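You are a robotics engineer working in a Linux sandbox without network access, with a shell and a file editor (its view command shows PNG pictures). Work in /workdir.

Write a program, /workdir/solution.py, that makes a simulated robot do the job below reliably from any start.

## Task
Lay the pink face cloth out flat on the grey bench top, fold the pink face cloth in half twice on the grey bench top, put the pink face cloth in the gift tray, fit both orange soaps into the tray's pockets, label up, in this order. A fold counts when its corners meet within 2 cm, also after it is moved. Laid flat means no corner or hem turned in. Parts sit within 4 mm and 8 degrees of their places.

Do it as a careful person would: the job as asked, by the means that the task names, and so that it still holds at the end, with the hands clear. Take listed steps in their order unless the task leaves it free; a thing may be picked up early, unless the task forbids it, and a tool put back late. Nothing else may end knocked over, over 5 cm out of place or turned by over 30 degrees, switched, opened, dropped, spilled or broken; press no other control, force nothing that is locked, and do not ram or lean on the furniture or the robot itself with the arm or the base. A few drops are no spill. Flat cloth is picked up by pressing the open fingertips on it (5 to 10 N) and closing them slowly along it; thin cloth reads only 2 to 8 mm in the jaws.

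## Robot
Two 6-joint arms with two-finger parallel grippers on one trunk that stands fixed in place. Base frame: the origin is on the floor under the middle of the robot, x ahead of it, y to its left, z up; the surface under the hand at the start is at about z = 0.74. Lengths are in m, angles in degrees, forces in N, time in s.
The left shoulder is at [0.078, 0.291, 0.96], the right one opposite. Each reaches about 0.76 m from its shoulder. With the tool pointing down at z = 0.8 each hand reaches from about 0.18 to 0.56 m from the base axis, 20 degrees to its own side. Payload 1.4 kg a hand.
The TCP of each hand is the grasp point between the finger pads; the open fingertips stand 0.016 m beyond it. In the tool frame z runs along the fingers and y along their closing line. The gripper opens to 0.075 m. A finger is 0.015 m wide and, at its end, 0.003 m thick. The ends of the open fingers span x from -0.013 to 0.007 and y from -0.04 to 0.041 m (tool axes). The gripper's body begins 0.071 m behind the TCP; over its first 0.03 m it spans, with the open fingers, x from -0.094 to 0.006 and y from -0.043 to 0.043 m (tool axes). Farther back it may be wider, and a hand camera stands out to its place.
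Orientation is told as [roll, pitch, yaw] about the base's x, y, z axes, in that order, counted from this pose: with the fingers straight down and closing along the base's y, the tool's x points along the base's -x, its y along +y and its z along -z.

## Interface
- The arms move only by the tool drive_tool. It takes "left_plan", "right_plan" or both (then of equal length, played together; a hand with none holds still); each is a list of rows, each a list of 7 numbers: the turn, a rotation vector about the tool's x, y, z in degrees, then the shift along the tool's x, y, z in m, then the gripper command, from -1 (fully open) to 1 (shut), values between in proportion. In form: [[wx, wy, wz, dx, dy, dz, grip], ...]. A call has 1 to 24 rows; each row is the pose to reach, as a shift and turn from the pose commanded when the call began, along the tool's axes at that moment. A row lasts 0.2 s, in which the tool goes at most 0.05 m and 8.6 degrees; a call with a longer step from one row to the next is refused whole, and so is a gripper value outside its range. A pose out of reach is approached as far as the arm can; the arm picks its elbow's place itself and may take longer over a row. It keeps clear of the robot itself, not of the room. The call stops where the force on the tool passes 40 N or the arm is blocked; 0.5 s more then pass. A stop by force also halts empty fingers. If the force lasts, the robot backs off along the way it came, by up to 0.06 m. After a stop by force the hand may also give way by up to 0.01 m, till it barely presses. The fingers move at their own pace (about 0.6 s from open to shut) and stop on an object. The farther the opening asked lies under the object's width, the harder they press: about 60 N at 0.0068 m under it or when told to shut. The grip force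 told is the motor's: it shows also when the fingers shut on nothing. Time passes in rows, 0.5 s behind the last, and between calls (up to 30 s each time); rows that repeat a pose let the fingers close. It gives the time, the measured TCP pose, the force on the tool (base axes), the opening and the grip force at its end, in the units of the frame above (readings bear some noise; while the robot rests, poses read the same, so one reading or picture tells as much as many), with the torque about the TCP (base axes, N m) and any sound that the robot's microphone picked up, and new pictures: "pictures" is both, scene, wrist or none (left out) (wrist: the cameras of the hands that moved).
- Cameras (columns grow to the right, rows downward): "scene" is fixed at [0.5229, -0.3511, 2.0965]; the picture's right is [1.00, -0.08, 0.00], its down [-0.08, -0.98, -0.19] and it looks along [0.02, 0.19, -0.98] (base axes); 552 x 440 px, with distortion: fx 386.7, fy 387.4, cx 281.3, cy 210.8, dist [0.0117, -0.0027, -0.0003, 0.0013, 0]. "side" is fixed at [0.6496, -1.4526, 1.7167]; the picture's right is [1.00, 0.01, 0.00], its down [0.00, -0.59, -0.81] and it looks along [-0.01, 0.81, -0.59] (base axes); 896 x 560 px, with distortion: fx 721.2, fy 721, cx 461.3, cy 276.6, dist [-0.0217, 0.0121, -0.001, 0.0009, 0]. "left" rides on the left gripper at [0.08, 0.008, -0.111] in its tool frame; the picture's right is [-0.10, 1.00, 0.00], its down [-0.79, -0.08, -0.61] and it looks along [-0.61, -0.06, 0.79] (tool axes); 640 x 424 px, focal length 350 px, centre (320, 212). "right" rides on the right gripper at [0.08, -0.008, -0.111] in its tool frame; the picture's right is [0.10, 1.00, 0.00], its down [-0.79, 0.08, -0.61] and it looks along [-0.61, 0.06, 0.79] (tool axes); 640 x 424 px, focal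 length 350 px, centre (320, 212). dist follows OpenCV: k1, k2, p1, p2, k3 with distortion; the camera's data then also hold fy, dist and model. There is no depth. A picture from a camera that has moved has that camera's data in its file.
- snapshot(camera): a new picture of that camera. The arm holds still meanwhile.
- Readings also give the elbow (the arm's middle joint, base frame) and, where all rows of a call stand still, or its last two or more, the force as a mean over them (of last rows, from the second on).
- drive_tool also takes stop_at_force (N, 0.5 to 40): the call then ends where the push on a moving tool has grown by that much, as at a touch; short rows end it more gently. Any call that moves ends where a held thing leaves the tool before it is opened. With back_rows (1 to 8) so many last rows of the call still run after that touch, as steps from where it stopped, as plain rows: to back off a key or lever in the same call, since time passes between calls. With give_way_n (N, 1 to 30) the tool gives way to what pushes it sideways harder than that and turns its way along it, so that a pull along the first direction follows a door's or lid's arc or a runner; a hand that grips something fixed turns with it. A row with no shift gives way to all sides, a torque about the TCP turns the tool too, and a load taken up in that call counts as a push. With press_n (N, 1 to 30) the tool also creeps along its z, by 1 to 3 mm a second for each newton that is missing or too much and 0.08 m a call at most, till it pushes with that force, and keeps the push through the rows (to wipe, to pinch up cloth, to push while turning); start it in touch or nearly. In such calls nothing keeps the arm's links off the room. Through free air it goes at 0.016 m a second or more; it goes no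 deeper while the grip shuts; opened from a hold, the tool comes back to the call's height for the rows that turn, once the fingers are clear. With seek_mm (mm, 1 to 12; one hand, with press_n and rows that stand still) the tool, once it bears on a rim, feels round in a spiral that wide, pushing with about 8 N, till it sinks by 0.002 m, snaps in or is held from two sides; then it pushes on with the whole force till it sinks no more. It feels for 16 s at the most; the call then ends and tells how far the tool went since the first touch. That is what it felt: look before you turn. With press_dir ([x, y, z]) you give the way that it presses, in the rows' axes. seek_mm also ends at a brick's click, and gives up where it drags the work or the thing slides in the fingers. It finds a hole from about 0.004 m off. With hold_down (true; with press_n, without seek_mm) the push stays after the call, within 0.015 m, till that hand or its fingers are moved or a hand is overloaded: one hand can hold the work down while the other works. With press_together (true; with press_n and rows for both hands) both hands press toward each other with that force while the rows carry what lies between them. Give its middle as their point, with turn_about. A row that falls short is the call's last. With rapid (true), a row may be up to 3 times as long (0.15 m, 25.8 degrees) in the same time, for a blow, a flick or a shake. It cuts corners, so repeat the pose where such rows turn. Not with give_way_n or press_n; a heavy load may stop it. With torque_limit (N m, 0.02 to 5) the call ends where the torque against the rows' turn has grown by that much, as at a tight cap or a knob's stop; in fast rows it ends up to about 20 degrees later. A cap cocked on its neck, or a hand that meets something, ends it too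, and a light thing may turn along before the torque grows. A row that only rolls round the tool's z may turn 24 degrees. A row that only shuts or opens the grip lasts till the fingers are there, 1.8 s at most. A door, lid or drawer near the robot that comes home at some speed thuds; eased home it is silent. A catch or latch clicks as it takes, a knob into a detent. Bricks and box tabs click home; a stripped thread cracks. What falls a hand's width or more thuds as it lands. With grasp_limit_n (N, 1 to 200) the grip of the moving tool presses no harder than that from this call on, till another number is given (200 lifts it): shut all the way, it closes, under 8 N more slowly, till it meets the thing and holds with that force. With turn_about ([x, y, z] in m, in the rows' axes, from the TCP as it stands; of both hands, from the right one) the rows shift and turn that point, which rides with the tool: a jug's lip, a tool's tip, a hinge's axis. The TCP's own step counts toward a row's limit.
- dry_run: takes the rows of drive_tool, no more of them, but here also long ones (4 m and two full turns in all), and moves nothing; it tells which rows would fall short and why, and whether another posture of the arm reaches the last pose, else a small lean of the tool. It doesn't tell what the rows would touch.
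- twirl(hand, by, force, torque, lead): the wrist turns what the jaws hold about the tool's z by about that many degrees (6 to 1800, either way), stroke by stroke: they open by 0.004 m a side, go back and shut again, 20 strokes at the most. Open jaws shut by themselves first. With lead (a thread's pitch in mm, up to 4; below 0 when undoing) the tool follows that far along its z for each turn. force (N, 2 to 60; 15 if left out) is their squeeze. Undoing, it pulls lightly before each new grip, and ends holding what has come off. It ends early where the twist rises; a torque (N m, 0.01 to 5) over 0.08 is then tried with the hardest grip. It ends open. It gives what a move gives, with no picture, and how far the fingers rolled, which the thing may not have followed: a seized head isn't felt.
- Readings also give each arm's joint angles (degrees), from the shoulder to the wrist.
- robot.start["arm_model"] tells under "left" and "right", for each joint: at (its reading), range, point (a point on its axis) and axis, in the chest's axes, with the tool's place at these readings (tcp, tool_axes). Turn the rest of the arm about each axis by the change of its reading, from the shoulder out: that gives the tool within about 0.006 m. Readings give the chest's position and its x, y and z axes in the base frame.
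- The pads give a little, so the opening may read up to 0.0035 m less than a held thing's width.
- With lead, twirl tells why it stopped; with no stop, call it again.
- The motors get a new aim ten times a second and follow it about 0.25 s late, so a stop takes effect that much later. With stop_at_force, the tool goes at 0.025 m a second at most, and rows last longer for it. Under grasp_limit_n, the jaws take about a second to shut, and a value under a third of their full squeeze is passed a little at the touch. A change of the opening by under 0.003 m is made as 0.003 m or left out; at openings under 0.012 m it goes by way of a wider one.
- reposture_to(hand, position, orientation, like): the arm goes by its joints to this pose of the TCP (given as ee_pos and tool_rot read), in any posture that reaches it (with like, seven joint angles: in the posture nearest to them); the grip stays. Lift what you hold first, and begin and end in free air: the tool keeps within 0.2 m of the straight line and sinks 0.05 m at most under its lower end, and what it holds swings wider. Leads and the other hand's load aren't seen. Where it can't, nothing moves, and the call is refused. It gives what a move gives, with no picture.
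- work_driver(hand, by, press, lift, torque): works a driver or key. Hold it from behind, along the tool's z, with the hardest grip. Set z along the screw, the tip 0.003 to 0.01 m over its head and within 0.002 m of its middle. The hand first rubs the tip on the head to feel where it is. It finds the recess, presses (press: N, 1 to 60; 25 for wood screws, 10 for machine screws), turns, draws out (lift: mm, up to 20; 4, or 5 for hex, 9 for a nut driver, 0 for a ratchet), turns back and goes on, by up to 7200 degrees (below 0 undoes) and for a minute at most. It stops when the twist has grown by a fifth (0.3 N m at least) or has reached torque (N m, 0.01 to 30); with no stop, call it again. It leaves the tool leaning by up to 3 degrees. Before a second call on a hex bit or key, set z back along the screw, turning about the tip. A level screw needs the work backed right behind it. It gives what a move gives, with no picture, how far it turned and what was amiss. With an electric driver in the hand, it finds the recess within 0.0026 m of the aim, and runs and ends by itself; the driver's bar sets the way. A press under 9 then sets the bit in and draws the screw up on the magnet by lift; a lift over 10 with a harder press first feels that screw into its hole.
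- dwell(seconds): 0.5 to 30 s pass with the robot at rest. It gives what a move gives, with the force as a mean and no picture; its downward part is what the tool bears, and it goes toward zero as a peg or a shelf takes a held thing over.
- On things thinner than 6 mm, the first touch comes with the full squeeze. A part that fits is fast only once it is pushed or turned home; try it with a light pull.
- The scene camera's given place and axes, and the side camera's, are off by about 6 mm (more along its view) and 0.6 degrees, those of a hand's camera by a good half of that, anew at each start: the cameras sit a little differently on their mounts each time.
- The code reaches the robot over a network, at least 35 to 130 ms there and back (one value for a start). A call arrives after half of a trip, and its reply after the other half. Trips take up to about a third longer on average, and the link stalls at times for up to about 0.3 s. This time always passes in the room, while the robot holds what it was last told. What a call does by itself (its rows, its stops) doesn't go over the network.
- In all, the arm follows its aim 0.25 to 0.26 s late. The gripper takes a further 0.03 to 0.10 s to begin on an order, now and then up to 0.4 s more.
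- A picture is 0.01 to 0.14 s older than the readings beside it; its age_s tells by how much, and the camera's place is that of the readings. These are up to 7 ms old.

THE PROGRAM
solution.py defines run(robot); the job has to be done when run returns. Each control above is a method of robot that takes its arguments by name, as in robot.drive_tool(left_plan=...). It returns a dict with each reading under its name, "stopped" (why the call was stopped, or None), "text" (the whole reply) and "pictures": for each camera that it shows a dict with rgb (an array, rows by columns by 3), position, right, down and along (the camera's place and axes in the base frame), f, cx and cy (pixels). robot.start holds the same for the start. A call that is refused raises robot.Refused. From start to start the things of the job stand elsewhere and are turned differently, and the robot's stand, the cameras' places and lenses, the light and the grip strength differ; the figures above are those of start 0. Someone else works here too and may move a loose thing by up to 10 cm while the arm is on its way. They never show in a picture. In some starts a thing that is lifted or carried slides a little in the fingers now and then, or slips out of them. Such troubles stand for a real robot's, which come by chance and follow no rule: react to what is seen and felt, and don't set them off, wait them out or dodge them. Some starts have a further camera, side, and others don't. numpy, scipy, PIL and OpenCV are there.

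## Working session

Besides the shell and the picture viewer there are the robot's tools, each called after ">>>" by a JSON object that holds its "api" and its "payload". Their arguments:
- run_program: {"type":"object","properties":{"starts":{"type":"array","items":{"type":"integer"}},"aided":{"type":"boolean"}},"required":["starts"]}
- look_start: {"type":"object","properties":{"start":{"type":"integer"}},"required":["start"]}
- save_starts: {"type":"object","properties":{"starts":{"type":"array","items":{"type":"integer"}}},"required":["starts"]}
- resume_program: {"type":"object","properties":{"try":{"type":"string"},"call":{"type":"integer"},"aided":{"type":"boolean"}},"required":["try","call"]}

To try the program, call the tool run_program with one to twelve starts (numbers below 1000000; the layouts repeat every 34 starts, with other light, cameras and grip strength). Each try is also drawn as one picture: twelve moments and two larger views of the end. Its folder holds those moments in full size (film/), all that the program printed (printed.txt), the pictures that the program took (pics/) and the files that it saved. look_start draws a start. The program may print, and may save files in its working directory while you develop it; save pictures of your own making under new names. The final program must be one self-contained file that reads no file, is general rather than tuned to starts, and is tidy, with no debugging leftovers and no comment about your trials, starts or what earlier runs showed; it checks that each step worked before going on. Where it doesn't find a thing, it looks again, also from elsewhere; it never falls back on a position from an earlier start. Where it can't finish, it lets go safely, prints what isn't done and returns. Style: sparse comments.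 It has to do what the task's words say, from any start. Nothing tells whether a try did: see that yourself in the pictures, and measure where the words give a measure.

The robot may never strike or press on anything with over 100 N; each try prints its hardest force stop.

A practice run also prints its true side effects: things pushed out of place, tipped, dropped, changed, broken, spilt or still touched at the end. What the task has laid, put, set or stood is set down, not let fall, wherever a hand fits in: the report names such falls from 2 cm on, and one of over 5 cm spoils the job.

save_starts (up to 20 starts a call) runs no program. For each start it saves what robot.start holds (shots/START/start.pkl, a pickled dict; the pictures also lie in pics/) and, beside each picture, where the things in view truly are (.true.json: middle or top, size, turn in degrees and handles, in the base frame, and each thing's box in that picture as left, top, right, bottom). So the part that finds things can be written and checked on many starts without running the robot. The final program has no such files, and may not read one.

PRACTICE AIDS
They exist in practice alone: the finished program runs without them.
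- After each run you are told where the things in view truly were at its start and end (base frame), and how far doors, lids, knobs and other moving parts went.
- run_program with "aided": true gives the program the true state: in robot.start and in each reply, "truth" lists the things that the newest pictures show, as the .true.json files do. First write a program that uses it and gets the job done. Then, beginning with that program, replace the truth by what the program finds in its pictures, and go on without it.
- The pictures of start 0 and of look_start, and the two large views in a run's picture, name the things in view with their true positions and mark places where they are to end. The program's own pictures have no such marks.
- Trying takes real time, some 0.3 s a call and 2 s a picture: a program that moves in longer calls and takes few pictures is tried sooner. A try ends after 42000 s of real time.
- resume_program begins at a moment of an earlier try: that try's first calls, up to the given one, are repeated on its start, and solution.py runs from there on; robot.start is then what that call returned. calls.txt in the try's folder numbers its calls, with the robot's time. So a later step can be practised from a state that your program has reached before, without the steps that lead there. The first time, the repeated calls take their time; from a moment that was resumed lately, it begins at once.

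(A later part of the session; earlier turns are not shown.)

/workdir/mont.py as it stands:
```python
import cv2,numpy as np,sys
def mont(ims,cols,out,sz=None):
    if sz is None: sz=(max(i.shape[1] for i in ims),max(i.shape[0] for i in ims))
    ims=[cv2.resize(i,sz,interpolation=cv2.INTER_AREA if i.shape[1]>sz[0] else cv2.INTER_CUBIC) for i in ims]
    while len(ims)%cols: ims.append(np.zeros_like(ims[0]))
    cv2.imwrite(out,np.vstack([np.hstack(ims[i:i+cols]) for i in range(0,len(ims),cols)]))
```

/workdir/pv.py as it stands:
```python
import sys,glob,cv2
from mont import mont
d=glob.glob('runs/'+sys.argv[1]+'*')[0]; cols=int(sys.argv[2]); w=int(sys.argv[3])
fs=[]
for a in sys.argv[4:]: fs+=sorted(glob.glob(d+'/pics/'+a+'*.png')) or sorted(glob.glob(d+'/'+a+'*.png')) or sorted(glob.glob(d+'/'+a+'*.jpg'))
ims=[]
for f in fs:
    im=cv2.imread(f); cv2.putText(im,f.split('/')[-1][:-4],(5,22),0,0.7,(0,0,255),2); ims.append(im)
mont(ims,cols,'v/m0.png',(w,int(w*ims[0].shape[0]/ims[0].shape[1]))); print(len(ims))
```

```bash
cd /workdir; python3 pv.py 010_start10 4 480 146_l 151_l 154_l 166_r; cp v/m0.png v/a.png; python3 pv.py 010_start8 4 480 103_l 113_l 123_r 127_r; python3 -c "
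import cv2,numpy as np
cv2.imwrite('v/b.png',np.vstack([cv2.imread('v/a.png'),cv2.imread('v/m0.png')]))"; for n in 10 8; do grep -A22 "GAPS fold1" runs/010_start$n/log.txt | cut -c1-125; done
```

```text
4
4
GAPS fold1 1-0:[-2, 0] 2-3:[-4, 4] 0-3:[20, 268] 1-2:[22, 264] z [3, 15, 13, 3] max 268
  sight left [18. -2.] [-12.  -6.]
  sight left [-2.  1.] [ 6. -8.]
  touch   t=191 l p=[ 0.465 -0.011  0.763] e=[-1.8  0.1  3.1] rot=[ 10. -15.  -8.] F=[ 7. -7.  6.] w=0.0498 ff=0.1
  pinchE  t=194 l p=[0.47  0.002 0.762] e=[ -0.1 -11.9   5.1] rot=[  8. -17.  -8.] F=[ 6. -9.  6.] w=0.007 ff=41.2
  carry   t=198 l p=[0.498 0.197 0.8  ] e=[ 0.7  2.9 -4.6] rot=[ 1.  0. -7.] F=[13. -3. -2.] w=0.0067 ff=40.6
  sight left [ -1. -10.] [ 4. -7.]
  carry   t=200 l p=[0.501 0.217 0.776] e=[ 0.7 -0.7  0.8] rot=[ 0.  0. -7.] F=[ 0. -1.  4.] w=0.0067 ff=40.7
  placed  t=200 l p=[0.501 0.217 0.776] e=[ 0.8 -0.7  0.7] rot=[ 0.  0. -7.] F=[ 1. -2.  3.] w=0.0067 ff=40.4
LOOK t=207/1440 area=0.27 angles=[95, 110, 97, 101] open=0.27 top=0.782 oc=[[0.539, 0.242, 0.743], [0.538, 0.242, 0.753], [0.
GAPS fold2 1-0:[-1, 0] 2-3:[-7, 21] 0-3:[-1, 16] 1-2:[5, -5] z [3, 13, 23, 32] max 22
  sight right None [-13.  -1.]
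LOOK t=225/1475 area=0.27 angles=[94, 109, 98, 101] open=0.27 top=0.782 oc=[[0.539, 0.242, 0.743], [0.538, 0.242, 0.753], [0.
GAPS stow 1-0:[-1, -1] 2-3:[-20, 9] 0-3:[-12, 10] 1-2:[7, 1] z [3, 13, 23, 32] max 22
off centre [-0.089  0.37 ]
GAPS fold1 1-0:[4, 4] 2-3:[5, 7] 0-3:[11, 267] 1-2:[10, 264] z [3, 16, 16, 3] max 272
  sight left [29. -6.] [12. -1.]
  sight left [4. 2.] [41. -7.]
  touch   t=131 l p=[ 0.537 -0.007  0.762] e=[-0.7 -0.4  3.8] rot=[ 10. -32.  -3.] F=[-11.   8.   2.] w=0.05 ff=0.0
  pinchD  t=134 l p=[0.54  0.004 0.76 ] e=[  1.  -14.3   4.9] rot=[  7. -33.  -2.] F=[ 7. -9.  4.] w=0.0089 ff=9.5
  fix50   t=136 l p=[0.54  0.005 0.761] e=[  1.  -13.6   5.7] rot=[  7. -33.  -2.] F=[ 5. -7.  5.] w=0.0057 ff=53.3
  carry   t=140 l p=[0.55  0.199 0.804] e=[-2.3  4.5 -0.1] rot=[-1. -8. -0.] F=[-15.   2.  -1.] w=0.0053 ff=50.8
  sight left [-12. -23.] [45. -5.]
  carry   t=141 l p=[0.543 0.204 0.778] e=[-0.2  0.6  3. ] rot=[-0. -4. -0.] F=[-7.  1.  3.] w=0.0053 ff=51.0
  placed  t=143 l p=[0.544 0.203 0.777] e=[ 0.5 -0.3  2.4] rot=[-1. -4. -1.] F=[-13.   2.   3.] w=0.0053 ff=50.8
LOOK t=150/986 area=0.28 angles=[101, 133, 131, 99, 101] open=0.27 top=0.785 oc=[[0.579, 0.229, 0.743], [0.584, 0.233, 0.754]
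GAPS fold2 1-0:[5, 4] 2-3:[4, 24] 0-3:[15, 3] 1-2:[15, -17] z [3, 14, 12, 32] max 25
  sight right None [24.  7.]
LOOK t=169/1031 area=0.28 angles=[101, 135, 130, 98, 101] open=0.27 top=0.785 oc=[[0.579, 0.229, 0.743], [0.584, 0.233, 0.754
GAPS stow 1-0:[3, 6] 2-3:[-4, 24] 0-3:[13, 8] 1-2:[20, -10] z [3, 14, 12, 32] max 25
off centre [0.029 0.518]
```

View /workdir/v/b.png

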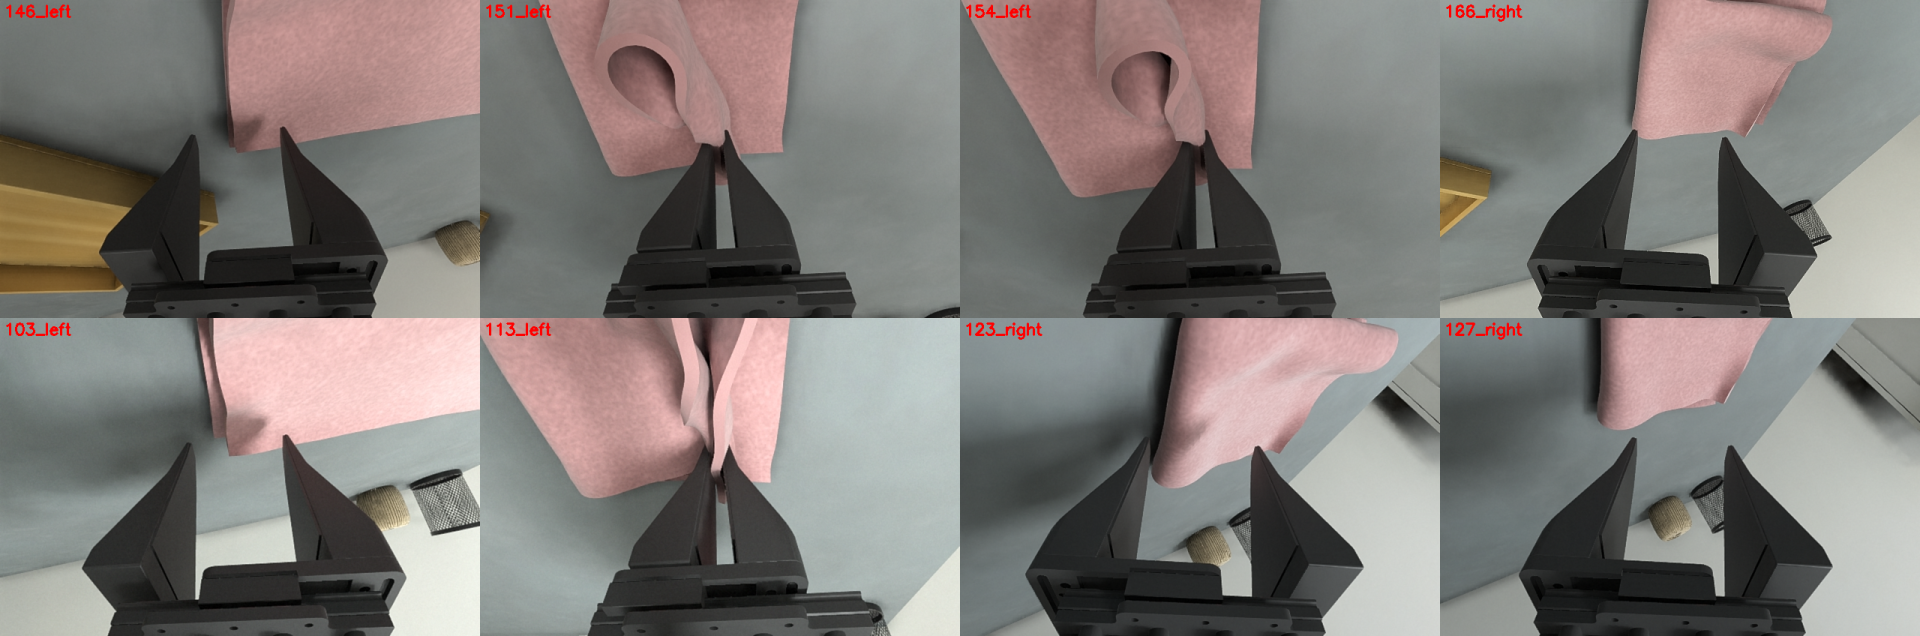

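```bash
cd /workdir; ls; wc -l src/*; cat mk.sh; cat src/a_base.py src/b_vision.py
```

```text
cs.py
e1.py
e2.py
e3.py
e4.py
e5.py
e6.py
ex.py
fake.py
geo.py
keys.py
kin.py
lib0.py
lib1.py
log.txt
mk.sh
mont.py
ov.py
pics
pv.py
runs
shots
sm.sh
solution.py
src
start0
t1.py
t2.py
t_scene.py
t_tips.py
v
  198 src/a_base.py
  213 src/b_vision.py
  229 src/c_rig.py
  346 src/e_cloth.py
   21 src/x10.py
   21 src/x9.py
   33 src/z_dev.py
 1061 total
#!/bin/sh
cd /workdir; cat src/a_base.py src/b_vision.py src/c_rig.py $(ls src/d_*.py 2>/dev/null) src/e_cloth.py $(ls src/f_*.py 2>/dev/null) src/z_dev.py keys.py "$@" > solution.py
"""Spread a face cloth, fold it twice, lay it in the gift tray and seat two soaps."""
import math
import re

import cv2
import numpy as np
from scipy.optimize import least_squares
from scipy.spatial.transform import Rotation as Rot

BENCH = 0.74
TIP = 0.016
SPAN = 0.075
CLOTH = 0.265
SIGN = {'left': 1.0, 'right': -1.0}
HANDS = tuple(SIGN)
UP = np.array([0.0, 0.0, 1.0])
DOWN = np.diag([-1.0, 1.0, -1.0])


class Failed(Exception):
    """A step that did not work."""


# ---------------------------------------------------------------- geometry

def norm(v):
    return float(np.linalg.norm(v))


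def unit(v):
    return np.asarray(v, float) / max(norm(v), 1e-9)


def bearing(v):
    return math.degrees(math.atan2(v[1], v[0]))


def heading(a):
    return np.array([math.cos(math.radians(a)), math.sin(math.radians(a))])


def left_of(v):
    return np.array([-v[1], v[0]])


def wrap(a, period=360):
    return (a + period / 2) % period - period / 2


def rx(a):
    c, s = math.cos(a), math.sin(a)
    return np.array([[1, 0, 0], [0, c, -s], [0, s, c]])


def ry(a):
    c, s = math.cos(a), math.sin(a)
    return np.array([[c, 0, s], [0, 1, 0], [-s, 0, c]])


def rz(a):
    c, s = math.cos(a), math.sin(a)
    return np.array([[c, -s, 0], [s, c, 0], [0, 0, 1]])


def turn_of(vector):
    return cv2.Rodrigues(np.asarray(vector, float))[0]


def turn_between(a, b):
    return Rot.from_matrix(a.T @ b).as_rotvec()


def tool(yaw, pitch=0.0, roll=0.0):
    """Fingers down and closing across `yaw`; pitch points them along it, roll to its left."""
    return rz(math.radians(yaw)) @ ry(-math.radians(pitch)) @ rx(math.radians(roll)) @ DOWN


def over(xy, height, R):
    """TCP position that has the fingertips `height` above the bench at xy."""
    return np.array([xy[0], xy[1], BENCH + height]) - TIP * R[:, 2]


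def tips(p, R):
    return p + TIP * R[:, 2]


# ---------------------------------------------------------------- arm model

UPPER, FORE, WRIST, BEND = 0.264, 0.2522, 0.0737, math.radians(13.76)
HAND = np.array([0.044, 0.0, 0.1666])
LIMITS = np.radians([[-144, 169], [-84, 114], [38, 171], [-82, 82], [7, 173], [-112, 112]])
STIFFNESS = np.array([80.0, 80.0, 80.0, 10.0, 10.0, 10.0])
FRICTION = np.radians([0.3, 1.2, 0.9, 0.65, 0.4, 0.55])
# Spheres round the gripper, the wrist and the camera: tool x, y, z and radius.
BULK = np.array([[0, 0.03, 0, 0.012], [0, -0.03, 0, 0.012], [-0.02, 0.04, -0.09, 0.022],
                 [-0.02, -0.04, -0.09, 0.022], [-0.06, 0, -0.095, 0.045],
                 [-0.044, 0, -0.1666, 0.069], [0.09, 0, -0.111, 0.02]])
PLATFORM = np.array([0.175, 0.41, 0.865])


def base_of(hand):
    return np.array([0.06, 0.3 * SIGN[hand], 0.96])


def forward(hand, q):
    """TCP position, orientation and position Jacobian at joint angles q."""
    s = SIGN[hand]
    A = rz(-s * q[0])

    def link(a):
        return A[:, 0] * math.sin(a) + UP * math.cos(a)

    shoulder = base_of(hand) + 0.02 * A[:, 0]
    elbow = shoulder + UPPER * link(q[1])
    knuckle = elbow + FORE * link(q[1] + q[2] - BEND)
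    pitch = q[1] + q[2] + q[3]
    wrist = knuckle + WRIST * link(pitch)
    B = A @ ry(pitch - math.pi)
    C = B @ rx(s * (q[4] - math.pi / 2))
    R = C @ rz(s * q[5]) @ DOWN
    p = wrist + R @ HAND
    axes = np.array([-s * UP, A[:, 1], A[:, 1], A[:, 1], s * B[:, 0], s * C[:, 2]])
    points = np.array([base_of(hand), shoulder, elbow, knuckle, wrist, wrist])
    return p, R, np.cross(axes, p - points).T


def inverse(hand, p, R):
    s = SIGN[hand]
    w = p - R @ HAND - base_of(hand)
    azimuth = math.atan2(w[1], w[0])
    M = rz(-azimuth) @ R @ DOWN
    pitch = math.atan2(M[0, 2], M[2, 2]) + math.pi
    x = math.hypot(w[0], w[1]) - 0.02 - WRIST * math.sin(pitch)
    z = w[2] - WRIST * math.cos(pitch)
    k = (x * x + z * z - UPPER ** 2 - FORE ** 2) / (2 * UPPER * FORE)
    if abs(k) > 1:
        return None
    bend = math.acos(k)
    lift = math.atan2(x, z) - math.atan2(FORE * math.sin(bend), UPPER + FORE * k)
    side = math.asin(-max(-1.0, min(1.0, M[1, 2])))
    return np.array([-s * azimuth, lift, bend + BEND, pitch - lift - bend - BEND,
                     s * side + math.pi / 2, s * math.atan2(M[1, 0], M[1, 1])])


def reaches(hand, p, R):
    q = inverse(hand, p, R)
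    if q is None or (q < LIMITS[:, 0]).any() or (q > LIMITS[:, 1]).any():
        return False
    centres = p + BULK[:, :3] @ R.T
    beyond = np.maximum(np.c_[centres[:, 0], abs(centres[:, 1]), centres[:, 2]] - PLATFORM, 0)
    post = np.linalg.norm(centres[:, :2] - base_of(hand)[:2], axis=1) - 0.06
    return bool((np.minimum(np.linalg.norm(beyond, axis=1), post) > BULK[:, 3]).all())


def gap_between(a, b):
    """Free room between two grippers at poses a and b."""
    ca, cb = a[0] + BULK[:, :3] @ a[1].T, b[0] + BULK[:, :3] @ b[1].T
    return float((np.linalg.norm(ca[:, None] - cb, axis=2) - BULK[:, 3, None] - BULK[:, 3]).min())


def leaning(hand, xy, height, R):
    """The pose nearest to R with the fingertips at a place, leaning as far as the reach needs."""
    out = unit(np.asarray(xy) - base_of(hand)[:2])
    axis = np.array([out[1], -out[0], 0])
    for twist in (0, 10, -10, 20, -20, 35, -35):
        for tilt in [*range(0, 76, 2), *range(-2, -30, -2)]:
            Q = turn_of(axis * math.radians(tilt)) @ rz(math.radians(twist)) @ R
            if reaches(hand, over(xy, height, Q), Q):
                return over(xy, height, Q), Q
    raise Failed(f'the {hand} hand cannot reach [{xy[0]:.2f}, {xy[1]:.2f}]')


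def grasps(hand, xy, wanted, slack=0):
    """Ways to set the fingertips down at xy, near one of the (yaw, roll) wanted: (cost, orientation)."""
    found = []
    margin = 0.012 * unit(np.asarray(xy) - base_of(hand)[:2])
    for rank, (yaw, roll) in enumerate(wanted):
        for off in range(-slack, slack + 1, 10 if slack > 20 else 5):
            for pitch in range(-32, 37, 4):
                R = tool(yaw + off, pitch, roll)
                if all(reaches(hand, over(xy + k * margin, z, R), R) for k, z in ((-0.5, -0.02), (1, 0), (1, 0.04))):
                    found.append((abs(off) + 0.7 * abs(pitch) + 12 * rank, R))
    return sorted(found, key=lambda f: f[0])


def across(direction):
    """Both ways of closing the fingers across a direction."""
    return [(bearing(direction), 0), (bearing(direction) + 180, 0)]


def along(inward, lean):
    """Both ways of closing the fingers along a direction, pointing into it by `lean`."""
    return [(bearing(inward) - 90, lean), (bearing(inward) + 90, -lean)]


def yaw_of(R):
    return bearing(R[:, 1]) - 90

# ---------------------------------------------------------------- pictures

# Corners of a finger in the tool frame, y counted outward from its pad.
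FINGER = np.array([[0.008, 0, 0.016], [0.008, 0.003, 0.016], [-0.013, 0, 0.016], [-0.013, 0.003, 0.016],
                   [0.007, 0.025, -0.05], [0.007, -0.001, -0.05], [-0.05, -0.001, -0.05],
                   [-0.04, 0.028, -0.05], [0.007, 0.025, -0.075]])
HOUSING = np.array([[x, y, z] for x in (0.006, -0.09) for y in (-0.046, 0.046) for z in (-0.056, -0.1)])


class View:
    """A picture with its camera, and its colours as measured against the grey bench."""

    def __init__(self, picture):
        self.rgb = np.asarray(picture['rgb'], np.float32)
        self.at = np.array(picture['position'], float)
        u, _, vt = np.linalg.svd([picture['right'], picture['down'], picture['along']])
        self.axes = u @ vt
        self.K = np.array([[picture['f'], 0, picture['cx']],
                           [0, picture.get('fy') or picture['f'], picture['cy']], [0, 0, 1.0]])
        self.dist = np.array(np.zeros(5) if picture.get('dist') is None else picture['dist'], float)
        self.seen = np.ones(self.rgb.shape[:2], np.uint8)
        self.grey = None

    def pixels(self, points):
        c = (np.asarray(points, float) - self.at) @ self.axes.T
        depth = np.maximum(c[..., 2], 1e-3)
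        x, y = c[..., 0] / depth, c[..., 1] / depth
        k1, k2, p1, p2, k3 = self.dist
        r2 = np.minimum(x * x + y * y, 2.0)
        g = 1 + r2 * (k1 + r2 * (k2 + r2 * k3))
        x, y = x * g + 2 * p1 * x * y + p2 * (r2 + 2 * x * x), y * g + p1 * (r2 + 2 * y * y) + 2 * p2 * x * y
        return np.stack([self.K[0, 0] * x + self.K[0, 2], self.K[1, 1] * y + self.K[1, 2]], -1)

    def hide_gripper(self, p, R, width):
        parts = [HOUSING] + [(FINGER + [0, width / 2, 0]) * [1, s, 1] for s in (1, -1)]
        for part in parts:
            hull = cv2.convexHull(self.pixels(p + part @ R.T).astype(np.int32))
            cv2.fillConvexPoly(self.seen, hull, 0)
        self.seen = cv2.erode(self.seen, np.ones((5, 5), np.uint8))

    def mount_error(self, p, R, width):
        """How far the camera sits from its given place, in tool axes, going by the fingertips."""
        ends = p + np.array([[0.007, s * (width / 2 + 0.0016), TIP] for s in (1, -1)]) @ R.T
        grey = cv2.GaussianBlur(self.rgb.mean(2), (0, 0), 0.8)
        found = []
        for u, v in self.pixels(ends).astype(int):
            window = grey[v - 30:v + 40, u - 32:u + 33]
            dark, bright = np.percentile(window, (4, 60))
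            labels = cv2.connectedComponents((window < (dark + bright) / 2).astype(np.uint8))[1]
            rows, columns = np.nonzero(labels == np.bincount(labels[-1], minlength=2)[1:].argmax() + 1)
            if bright < 1.6 * dark or not len(rows) or rows.min() < 3:
                return None
            end = columns[rows < rows.min() + 3]
            if np.ptp(end) > 14:
                return None
            found.append([u - 32 + end.mean(), v - 30 + rows.min() - 0.5])
        fit = least_squares(lambda d: (self.pixels(ends - R @ d) - found).ravel(), np.zeros(3), x_scale=0.001)
        return fit.x if abs(fit.fun).max() < 4 and norm(fit.x) < 0.015 else None

    def balance(self, region=None):
        """Take the commonest nearly colourless tone as the bench's grey."""
        rgb = cv2.blur(self.rgb, (5, 5))
        use = (self.seen > 0) if region is None else region
        px = rgb[use & (rgb.max(2) < 250) & (rgb.min(2) > 45)][::3]
        ab = np.log(px[:, [0, 2]] / px[:, 1:2])
        plain = (ab[:, 0] < 0.12) & (abs(ab[:, 1] + 0.03) < 0.18) & (ab[:, 0] > -0.22)
        self.grey = np.median(px[plain], 0) if plain.sum() > 200 else np.full(3, 160.0)


class Patch:
    """A view redrawn from straight above on a level plane; columns run along x, rows along y."""

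    def __init__(self, view, low, high, res, z=BENCH + 0.003):
        self.low, self.res = np.array(low, float), res
        xs, ys = np.meshgrid(np.arange(low[0], high[0], res), np.arange(low[1], high[1], res))
        uv = view.pixels(np.stack([xs, ys, np.full_like(xs, z)], -1)).astype(np.float32)
        rgb = cv2.remap(view.rgb, uv, None, cv2.INTER_LINEAR, borderMode=cv2.BORDER_REPLICATE)
        self.seen = cv2.remap(view.seen, uv, None, cv2.INTER_NEAREST) > 0
        self.xy = np.stack([xs, ys], -1)
        rgb = cv2.GaussianBlur(rgb, (0, 0), 0.8)
        self.glare = rgb[..., 0] > 249
        rgb = rgb * (view.grey[1] / view.grey)
        self.light = rgb[..., 1] / view.grey[1]
        self.red = (rgb[..., 0] - rgb[..., 1]) / (rgb[..., 1] + 12)
        self.yellow = (rgb[..., 1] - rgb[..., 2]) / (rgb[..., 1] + 12)
        self.rgb = rgb  #DEV

    def place(self, px):
        return self.low + np.asarray(px, float) * self.res

    def pink(self):
        level = np.where(self.yellow < 0.03 + 0.4 * self.red, self.red, 0).astype(np.float32)
        size = int(0.03 / self.res) | 1
        smooth = cv2.blur(level, (size // 5 | 1, size // 5 | 1))
        peak = cv2.dilate(smooth, np.ones((size, size), np.uint8))
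        # The cloth is the first thing to be overexposed, and then loses its colour.
        mask = (level > np.clip(0.5 * peak, 0.06, 0.17)) | (self.glare & (self.yellow < 0.09))
        mask &= self.seen & (self.light > 0.2)
        return cv2.morphologyEx(mask.astype(np.uint8), cv2.MORPH_OPEN, np.ones((3, 3), np.uint8))


def fit_line(points):
    middle = points.mean(0)
    return middle, np.linalg.svd(points - middle, full_matrices=False)[2][0]


def crossing(a, b):
    return a[0] + a[1] * np.linalg.solve(np.c_[a[1], -b[1]], b[0] - a[0])[0]


class Corner:
    def __init__(self, index, xy, inward, angle):
        self.index, self.xy, self.inward, self.angle = index, xy, inward, angle


class Outline:
    """The cloth's silhouette: points 2 mm apart, anticlockwise, and its corners."""

    STEP = 0.002

    def __init__(self, points):
        if cv2.contourArea(points.astype(np.float32), True) < 0:
            points = points[::-1]
        points = sum(np.roll(points, k, 0) for k in range(-2, 3)) / 5
        ring = np.vstack([points, points[:1]])
        run = np.r_[0, np.cumsum(np.linalg.norm(np.diff(ring, axis=0), axis=1))]
        at = np.arange(0, run[-1], self.STEP)
        self.points = np.c_[np.interp(at, run, ring[:, 0]), np.interp(at, run, ring[:, 1])]
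        m = cv2.moments((self.points * 1000).astype(np.float32))
        self.area = m['m00'] / 1e6
        self.centre = np.array([m['m10'], m['m01']]) / m['m00'] / 1000
        self.corners = self.find_corners()

    def stretch(self, a, b):
        return self.points[np.arange(a, b + 1) % len(self.points)]

    def find_corners(self):
        pts = self.points
        ahead = np.roll(pts, -14, 0) - np.roll(pts, -3, 0)
        behind = np.roll(pts, 3, 0) - np.roll(pts, 14, 0)
        bend = wrap(np.degrees(np.arctan2(ahead[:, 1], ahead[:, 0]) - np.arctan2(behind[:, 1], behind[:, 0])))
        bend = sum(np.roll(bend, k) for k in range(-3, 4)) / 7
        peak = np.max([np.roll(bend, k) for k in range(-12, 13)], 0)
        corners = []
        for i in np.flatnonzero((bend >= peak) & (bend > 38)):
            inward = unit(unit(ahead[i]) - unit(behind[i]))
            near = self.stretch(i - 6, i + 6)
            k = int(np.argmin(near @ inward))
            corners.append(Corner(i + k - 6, near[k], inward, 180 - bend[i]))
        return corners

    def between(self, a, b):
        return self.stretch(a.index, a.index + (b.index - a.index) % len(self.points))

    def bulge(self, a, b):
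        """How far the outline strays from the straight line from corner a on to corner b."""
        return float(abs((self.between(a, b) - a.xy) @ left_of(unit(b.xy - a.xy))).max())

    def quad(self):
        """The four crossings of the sides of the enclosing rectangle, each side fitted by itself."""
        box = cv2.boxPoints(cv2.minAreaRect((self.points * 1000).astype(np.float32))) / 1000
        if cv2.contourArea(box.astype(np.float32), True) < 0:
            box = box[::-1]
        ends = [int(np.argmin(np.linalg.norm(self.points - c, axis=1))) for c in box]
        lines = []
        for a, b in zip(ends, ends[1:] + ends[:1]):
            side = self.stretch(a, a + (b - a) % len(self.points))
            lines.append(fit_line(side[len(side) // 10:len(side) - len(side) // 10]))
        return np.array([crossing(lines[i - 1], lines[i]) for i in range(4)])

    def is_flat(self):
        if self.area < 0.955 * CLOTH ** 2:
            return False
        quad = self.quad()
        sides = np.linalg.norm(quad - np.roll(quad, 1, 0), axis=1)
        cut = max(np.linalg.norm(self.points - c, axis=1).min() for c in quad)
        return sides.min() > 0.955 * CLOTH and cut < 0.011


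def cloth_outline(patch):
    mask = cv2.morphologyEx(patch.pink(), cv2.MORPH_CLOSE, np.ones((3, 3), np.uint8))
    contours = cv2.findContours(mask, cv2.RETR_EXTERNAL, cv2.CHAIN_APPROX_NONE)[0]
    best, most = None, 0.03
    for contour in contours:
        if 0.006 < cv2.contourArea(contour) * patch.res ** 2 < 1.4 * CLOTH ** 2:
            inside = cv2.drawContours(np.zeros_like(mask), [contour], 0, 1, -1) > 0
            pinkness = np.percentile(patch.red[inside] - patch.yellow[inside], 80)
            if pinkness > most:
                best, most = contour, pinkness
    return None if best is None else Outline(patch.place(best[:, 0]))


def match_outline(view, points, xy, radius, search):
    """Where a hand camera sees the stretch of the outline round xy: the shift, or None."""
    res, half = 0.001, 1.5 * radius + search
    patch = Patch(view, xy - half, xy + half, res)
    sample = np.where(patch.seen, 2.0 * patch.pink() - 1, 0)
    pad = int(search / res)
    drawn = np.zeros(np.add(sample.shape, 2 * pad), np.uint8)
    cv2.fillPoly(drawn, [np.round(((points - patch.low) / res + pad) * 8).astype(np.int32)], 1, shift=3)
    drawn = 2 * drawn.astype(np.float32) - 1
    shifts = (pad - np.stack(np.meshgrid(np.arange(2 * pad + 1), np.arange(2 * pad + 1)), -1)) * res
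    shift = np.zeros(2)
    for spread in (max(radius, 0.8 * search), radius, radius):
        weight = np.exp(-((patch.xy - xy - shift) ** 2).sum(-1) / (2 * spread ** 2)) * patch.seen
        if (weight * (sample > 0)).sum() < 0.03 * weight.sum():
            return None
        score = cv2.matchTemplate(drawn, (sample * weight / weight.sum()).astype(np.float32), cv2.TM_CCORR)
        best = np.unravel_index(np.argmax(score - 0.015 * (shifts ** 2).sum(-1) / search ** 2), score.shape)
        shift = shifts[best]
    return shift if score[best] > 0.8 and abs(shift).max() < search else None
```

```bash
cd /workdir; cat src/c_rig.py; cat src/z_dev.py src/x10.py
```

```text
# ---------------------------------------------------------------- motion

class Arm:
    """What one arm was told, what it is meant to do, and how it lags."""

    def __init__(self, pose, width):
        self.sent = self.goal = pose
        self.width = width
        self.adrift = False
        self.side = np.zeros(6)
        self.lead = np.array([-FRICTION, FRICTION])
        self.mounts = []
        self.grey = None


class Rig:
    """Moves the hands through absolute poses, leading each joint by its friction."""

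    def __init__(self, robot):
        self.robot = robot
        self.reply = robot.start
        self.arms = {h: Arm(self.pose(h), 0.0 if self.squeeze(h) > 3 else self.width(h)) for h in HANDS}
        for hand in HANDS:
            if hand in self.reply.get('pictures', {}):
                self.hand_view(hand)

    def pose(self, hand):
        R = Rot.from_euler('xyz', self.reply[hand + '_tool_rot'], degrees=True).as_matrix() @ DOWN
        return np.array(self.reply[hand + '_ee_pos'], float), R

    def width(self, hand):
        return self.reply[hand + '_width']

    def squeeze(self, hand):
        return self.reply[hand + '_finger_force']

    def aims(self, hand, poses, push):
        arm = self.arms[hand]
        before, aims = inverse(hand, *arm.goal), []
        for p, R, width in poses:
            q = inverse(hand, p, R)
            if q is not None and before is not None:
                arm.side = np.clip(arm.side + (q - before) / math.radians(0.25), -1, 1)
                lead = arm.lead.mean(0) + arm.side * (arm.lead[1] - arm.lead[0]) / 2
                if push:
                    lead = lead - push * forward(hand, q)[2][2] / STIFFNESS
                p, R, _ = forward(hand, q + lead)
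            aims.append((p, R, width))
            before = q
        return aims

    @staticmethod
    def subdivide(starts, paths, step, degrees):
        rows, now = {h: [] for h in paths}, dict(starts)
        for stops in zip(*paths.values()):
            legs, count = {}, 1
            for hand, stop in zip(paths, stops):
                p0, R0, w0 = now[hand]
                now[hand] = p, R, w = [old if new is None else new for old, new in zip(now[hand], stop)]
                legs[hand] = p0, R0, w0, p - p0, turn_between(R0, R), w - w0
                count = max(count, math.ceil(norm(p - p0) / step - 1e-6),
                            math.ceil(math.degrees(norm(legs[hand][4])) / degrees - 1e-6))
            for hand, (p0, R0, w0, dp, dr, dw) in legs.items():
                rows[hand] += [(p0 + f * dp, R0 @ turn_of(f * dr), w0 + f * dw)
                               for f in np.arange(1, count + 1) / count]
        return rows

    def plans(self, rows):
        plans = {}
        for hand, poses in rows.items():
            p0, R0 = self.arms[hand].sent
            plans[hand + '_plan'] = [np.r_[np.degrees(turn_between(R0, R)), R0.T @ (p - p0),
                                           np.clip(round(1 - 2 * w / SPAN, 4), -1, 1)].tolist()
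                                     for p, R, w in poses]
        return plans

    def feasible(self, rows):
        sparse = {h: r[::-math.ceil(len(r) / 24)][::-1] for h, r in rows.items()}
        text = self.robot.dry_run(**self.plans(sparse))['text']
        if 'fall short' in text: log('  | DRY', text[:200])  #DEV
        return 'fall short' not in text

    def move(self, paths, step=0.03, push=0.0, hold=0, check=False, pictures=None, **options):
        """Play paths of (position, orientation, opening), None keeping a value; True if not cut short."""
        arms = {h: self.arms[h] for h in paths}
        sides = {h: a.side for h, a in arms.items()}
        poses = self.subdivide({h: (*a.goal, a.width) for h, a in arms.items()}, paths, step, 7.5)
        aims = {h: self.aims(h, poses[h], push) for h in arms}
        rows = self.subdivide({h: (*a.sent, a.width) for h, a in arms.items()}, aims, 0.049, 8.4)
        if check and not self.feasible(rows):
            for hand, arm in arms.items():
                arm.side = sides[hand]
            return False
        rows = {h: r + r[-1:] * hold for h, r in rows.items()}
        left = len(next(iter(rows.values())))
        while left:
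            done = min(left, 24)
            extra = {'pictures': pictures} if pictures and done == left else {}
            self.reply = self.robot.drive_tool(**self.plans({h: r[:done] for h, r in rows.items()}),
                                               **options, **extra)
            dev_reply(self.reply)  #DEV
            short = re.findall(r'out of reach.*?row (\d+).*?short by ([\d.]+) m', self.reply['text'])
            if short:
                done = min(int(row) for row, _ in short)
            for hand, arm in arms.items():
                *arm.sent, arm.width = rows[hand][done - 1]
                arm.adrift |= bool(short)
            if self.reply['stopped'] or any(float(by) > 0.003 for _, by in short):
                for hand, arm in arms.items():
                    arm.goal, arm.side = self.pose(hand), np.zeros(6)
                    if self.reply['stopped']:
                        arm.sent = arm.goal
                return False
            rows, left = {h: r[done:] for h, r in rows.items()}, left - done
        for hand, arm in arms.items():
            arm.goal = poses[hand][-1][:2]
        return True

    def stay(self, hands, rows=1, **options):
        return self.move({h: [(None, None, None)] * rows for h in hands}, **options)

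    def grip(self, hands, width, **options):
        return self.move({h: [(None, None, width)] for h in hands}, **options)

    def travel(self, goals, width=None, then=None, **options):
        """Go to poses through free air along the joints' own arcs, and on through `then`."""
        paths = {}
        for hand, goal in goals.items():
            q0, q1 = inverse(hand, *self.arms[hand].goal), inverse(hand, *goal)
            paths[hand] = [(*goal, width)] if q0 is None else (q0, q1)
        count = 1
        for hand, ends in paths.items():
            if len(ends) == 2:
                (p0, R0), (p1, R1) = self.arms[hand].goal, goals[hand]
                count = max(count, math.ceil(norm(p1 - p0) / 0.037),
                            math.ceil(math.degrees(norm(turn_between(R0, R1))) / 7))
        for hand, ends in paths.items():
            if len(ends) == 2:
                floor = min(self.arms[hand].goal[0][2], goals[hand][0][2])
                steps = [forward(hand, ends[0] + (ends[1] - ends[0]) * k / count)[:2] for k in range(1, count + 1)]
                paths[hand] = [(np.r_[p[:2], max(p[2], floor)], R, width) for p, R in steps]
            else:
                paths[hand] = ends * count
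            paths[hand] += then[hand] if then else []
        return self.move(paths, step=0.044, check=True, **options)

    def settle(self, hands, within=0.002, tries=3, **options):
        """Work off what the joints' friction has left of the error."""
        for _ in range(tries):
            astray = []
            for hand in hands:
                arm, now = self.arms[hand], self.pose(hand)
                if norm(now[0] - arm.goal[0]) < within and norm(turn_between(now[1], arm.goal[1])) < 0.02:
                    continue
                wanted, reached = inverse(hand, *arm.goal), inverse(hand, *now)
                if wanted is None or reached is None:
                    continue
                astray.append(hand)
                for j, error in enumerate(wanted - reached):
                    if abs(error) > math.radians(0.07):
                        if abs(arm.side[j]) > 0.9:
                            arm.lead[int(arm.side[j] > 0), j] += 0.9 * error
                        arm.side[j] = math.copysign(1, error)
                arm.lead = np.clip(arm.lead, np.array([-FRICTION, FRICTION]) - 0.025,
                                   np.array([-FRICTION, FRICTION]) + 0.025)
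            if not astray:
                break
            self.stay(hands, 2, **options)

    def rise(self, hands, height, width=None):
        """Straight up until the fingertips are that high."""
        paths = {}
        for hand in hands:
            p, R = self.arms[hand].goal
            end = tips(p, R)
            if end[2] < BENCH + height - 0.002:
                paths[hand] = [(*leaning(hand, end[:2], height, R), width)]
        return self.move(paths) if paths else True

    def park(self, hands=HANDS):
        """Out of the way at the sides, with open fingers."""
        goals = {}
        for hand in hands:
            R = tool(55 * SIGN[hand])
            goal = over((0.21, 0.53 * SIGN[hand]), 0.17, R), R
            if norm(self.arms[hand].goal[0] - goal[0]) > 0.01:
                goals[hand] = goal
        self.rise(goals, 0.1)
        if goals and not self.travel(goals, SPAN):
            for hand in goals:
                self.arms[hand].adrift = True
        for hand, (p, R) in goals.items():
            arm = self.arms[hand]
            if arm.adrift:
                rpy = Rot.from_matrix(R @ DOWN).as_euler('xyz', degrees=True)
                try:
                    self.reply = self.robot.reposture_to(hand=hand, position=p.tolist(), orientation=rpy.tolist())
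                except self.robot.Refused:
                    continue
                dev_show(self, hand, 'reposture')  #DEV
                arm.sent = arm.goal = self.pose(hand) if self.reply['stopped'] else (p, R)
                arm.side, arm.adrift = np.zeros(6), False

    def hand_view(self, hand):
        """The hand camera's picture in the last reply, placed by the fingertips that it shows."""
        if hand not in self.reply.get('pictures', {}):
            self.stay([hand], pictures='wrist')
        arm, view = self.arms[hand], View(self.reply['pictures'][hand])
        p, R = self.pose(hand)
        if self.width(hand) > 0.035 and self.squeeze(hand) < 2:
            error = view.mount_error(p, R, self.width(hand))
            if error is not None:
                arm.mounts.append(error)
        if arm.mounts:
            view.at = view.at + R @ np.median(arm.mounts, 0)
        view.hide_gripper(p, R, self.width(hand))
        view.balance()
        return view

    def fixed_view(self, camera='scene'):
        reply = self.robot.snapshot(camera=camera)
        dev_reply(reply)  #DEV
        view = View(reply['pictures'][camera])
        ahead = [[0.3, -0.3, BENCH], [0.75, -0.3, BENCH], [0.75, 0.35, BENCH], [0.3, 0.35, BENCH]]
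        region = cv2.fillConvexPoly(np.zeros_like(view.seen), view.pixels(ahead).astype(np.int32), 1)
        view.balance(region > 0)
        return view


import time, traceback
np.set_printoptions(precision=3, suppress=True, linewidth=220)
LOG = open('log.txt', 'w'); T0 = time.time(); TRUTH = {}; NOW = [0]; VAR = {}
def log(*a): print(*a, file=LOG, flush=True)
def dev_reply(r):
    NOW[0] = r.get('time_s', NOW[0])
    soaps = []
    for t in r.get('truth') or []:
        TRUTH[t['name']] = t
        if 'guest soap' in t['name']: soaps.append(t)
    if soaps: TRUTH['soaps'] = soaps
    extra = [l for l in r['text'].split('\n') if l.startswith(('stopped', 'left hand', 'right hand', 'sound', 'heard'))]
    if extra: log('  |', str(extra)[:230])
def dev_show(rig, hands, tag):
    for h in ([hands] if isinstance(hands, str) else hands):
        p, R = rig.pose(h); L = rig.reply
        log(f"  {tag:7s} t={L['time_s']:.0f} {h[0]} p={p} e={((p - rig.arms[h].goal[0]) * 1000).round(1)} rot={np.round(L[h + '_tool_rot'])} F={np.round(L.get(h + '_mean force', L[h + '_wrist_force']))} w={L[h + '_width']} ff={L[h + '_finger_force']}")
def dev_side(rig):
    try: dev_reply(rig.robot.snapshot(camera='side'))
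    except Exception: pass
def dev_outline(o):
    c = TRUTH.get('pink face cloth'); s = ''
    if c:
        oc = np.array(c['own_corners']); s = f"open={c['lies_open']} top={c['top_z']} oc={oc.round(3).tolist()}"
    log(f"LOOK t={NOW[0]:.0f}/{time.time() - T0:.0f} area={o.area / CLOTH ** 2:.2f} angles={[round(k.angle) for k in o.corners]} {s}")
def dev_gaps(tag, u, v):
    c = TRUTH.get('pink face cloth')
    if not c: return
    oc = np.array(c['own_corners']); B = np.array([u, v])
    log('GAPS', tag, ' '.join(f"{i}-{j}:{((B @ (oc[i, :2] - oc[j, :2])) * 1000).round().astype(int).tolist()}" for i, j in ((1, 0), (2, 3), (0, 3), (1, 2))), 'z', ((oc[:, 2] - BENCH) * 1000).round().astype(int).tolist(), 'max', round(1000 * max(norm(a[:2] - b[:2]) for a in oc for b in oc)))
def which(robot):
    k = np.array(robot.start['pictures']['scene']['position'])
    return min(KEYS, key=lambda i: np.linalg.norm(KEYS[i] - k))
STARTS=[2,3,12,19,22,26,5,9,10,8,4,33]
def main(robot):
    dev_reply(robot.start); n=which(robot); i=STARTS.index(n) if n in STARTS else 0
    VAR.update(k=i, pinches='BCDEF', attempts=7, lift=[0.03,0.07][i%2], hang=[0.30,0.32][i//6], laystep=[0.022,0.04][i//2%2], d1=[0.02,0.026][i//3%2], lean1=7,
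               d2=[0.03,0.036][i%2], s2=[0.045,0.065][i//2%2], lean2=[10,16][i//4%2],
               d3=[0.035,0.045][i//2%2], lean3=[20,32][i%2])
    log('VAR',VAR)
    job=Job(robot)
    t=TRUTH['wooden gift tray']; d=heading(t['yaw']); top=max((np.array(t['centre'][:2])+a*0.134*d+b*0.103*left_of(d))[1] for a in (1,-1) for b in (1,-1))
    job.near[1]=max(0.135,top+0.155)
    o=job.spread(); q,u,v=job.frame_of(o); VAR['pinches']='DE'
    job.first_fold(o); o=job.find_cloth(); dev_gaps('fold1',u,v)
    if o.area>0.68*CLOTH**2: return
    job.second_fold(o); o=job.find_cloth(); dev_gaps('fold2',u,v)
    if o.area>0.34*CLOTH**2: return
    t=TRUTH['gift tray']; c=np.array(t['top'][:2])
    job.stow(o,c-0.5*job.shift['right'],t['yaw']); job.rig.stay(['right'],pictures='wrist'); job.find_cloth()
    a=bearing(c-base_of('right')[:2]); w=heading(a+35+wrap(t['yaw']-a-35,90)); dev_gaps('stow',-left_of(w),w); log('off centre',np.array(TRUTH['pink face cloth']['centre'][:2])-c)
def run(robot):
    try: main(robot)
    except Exception: log('  | EXC',traceback.format_exc()[-500:])
```

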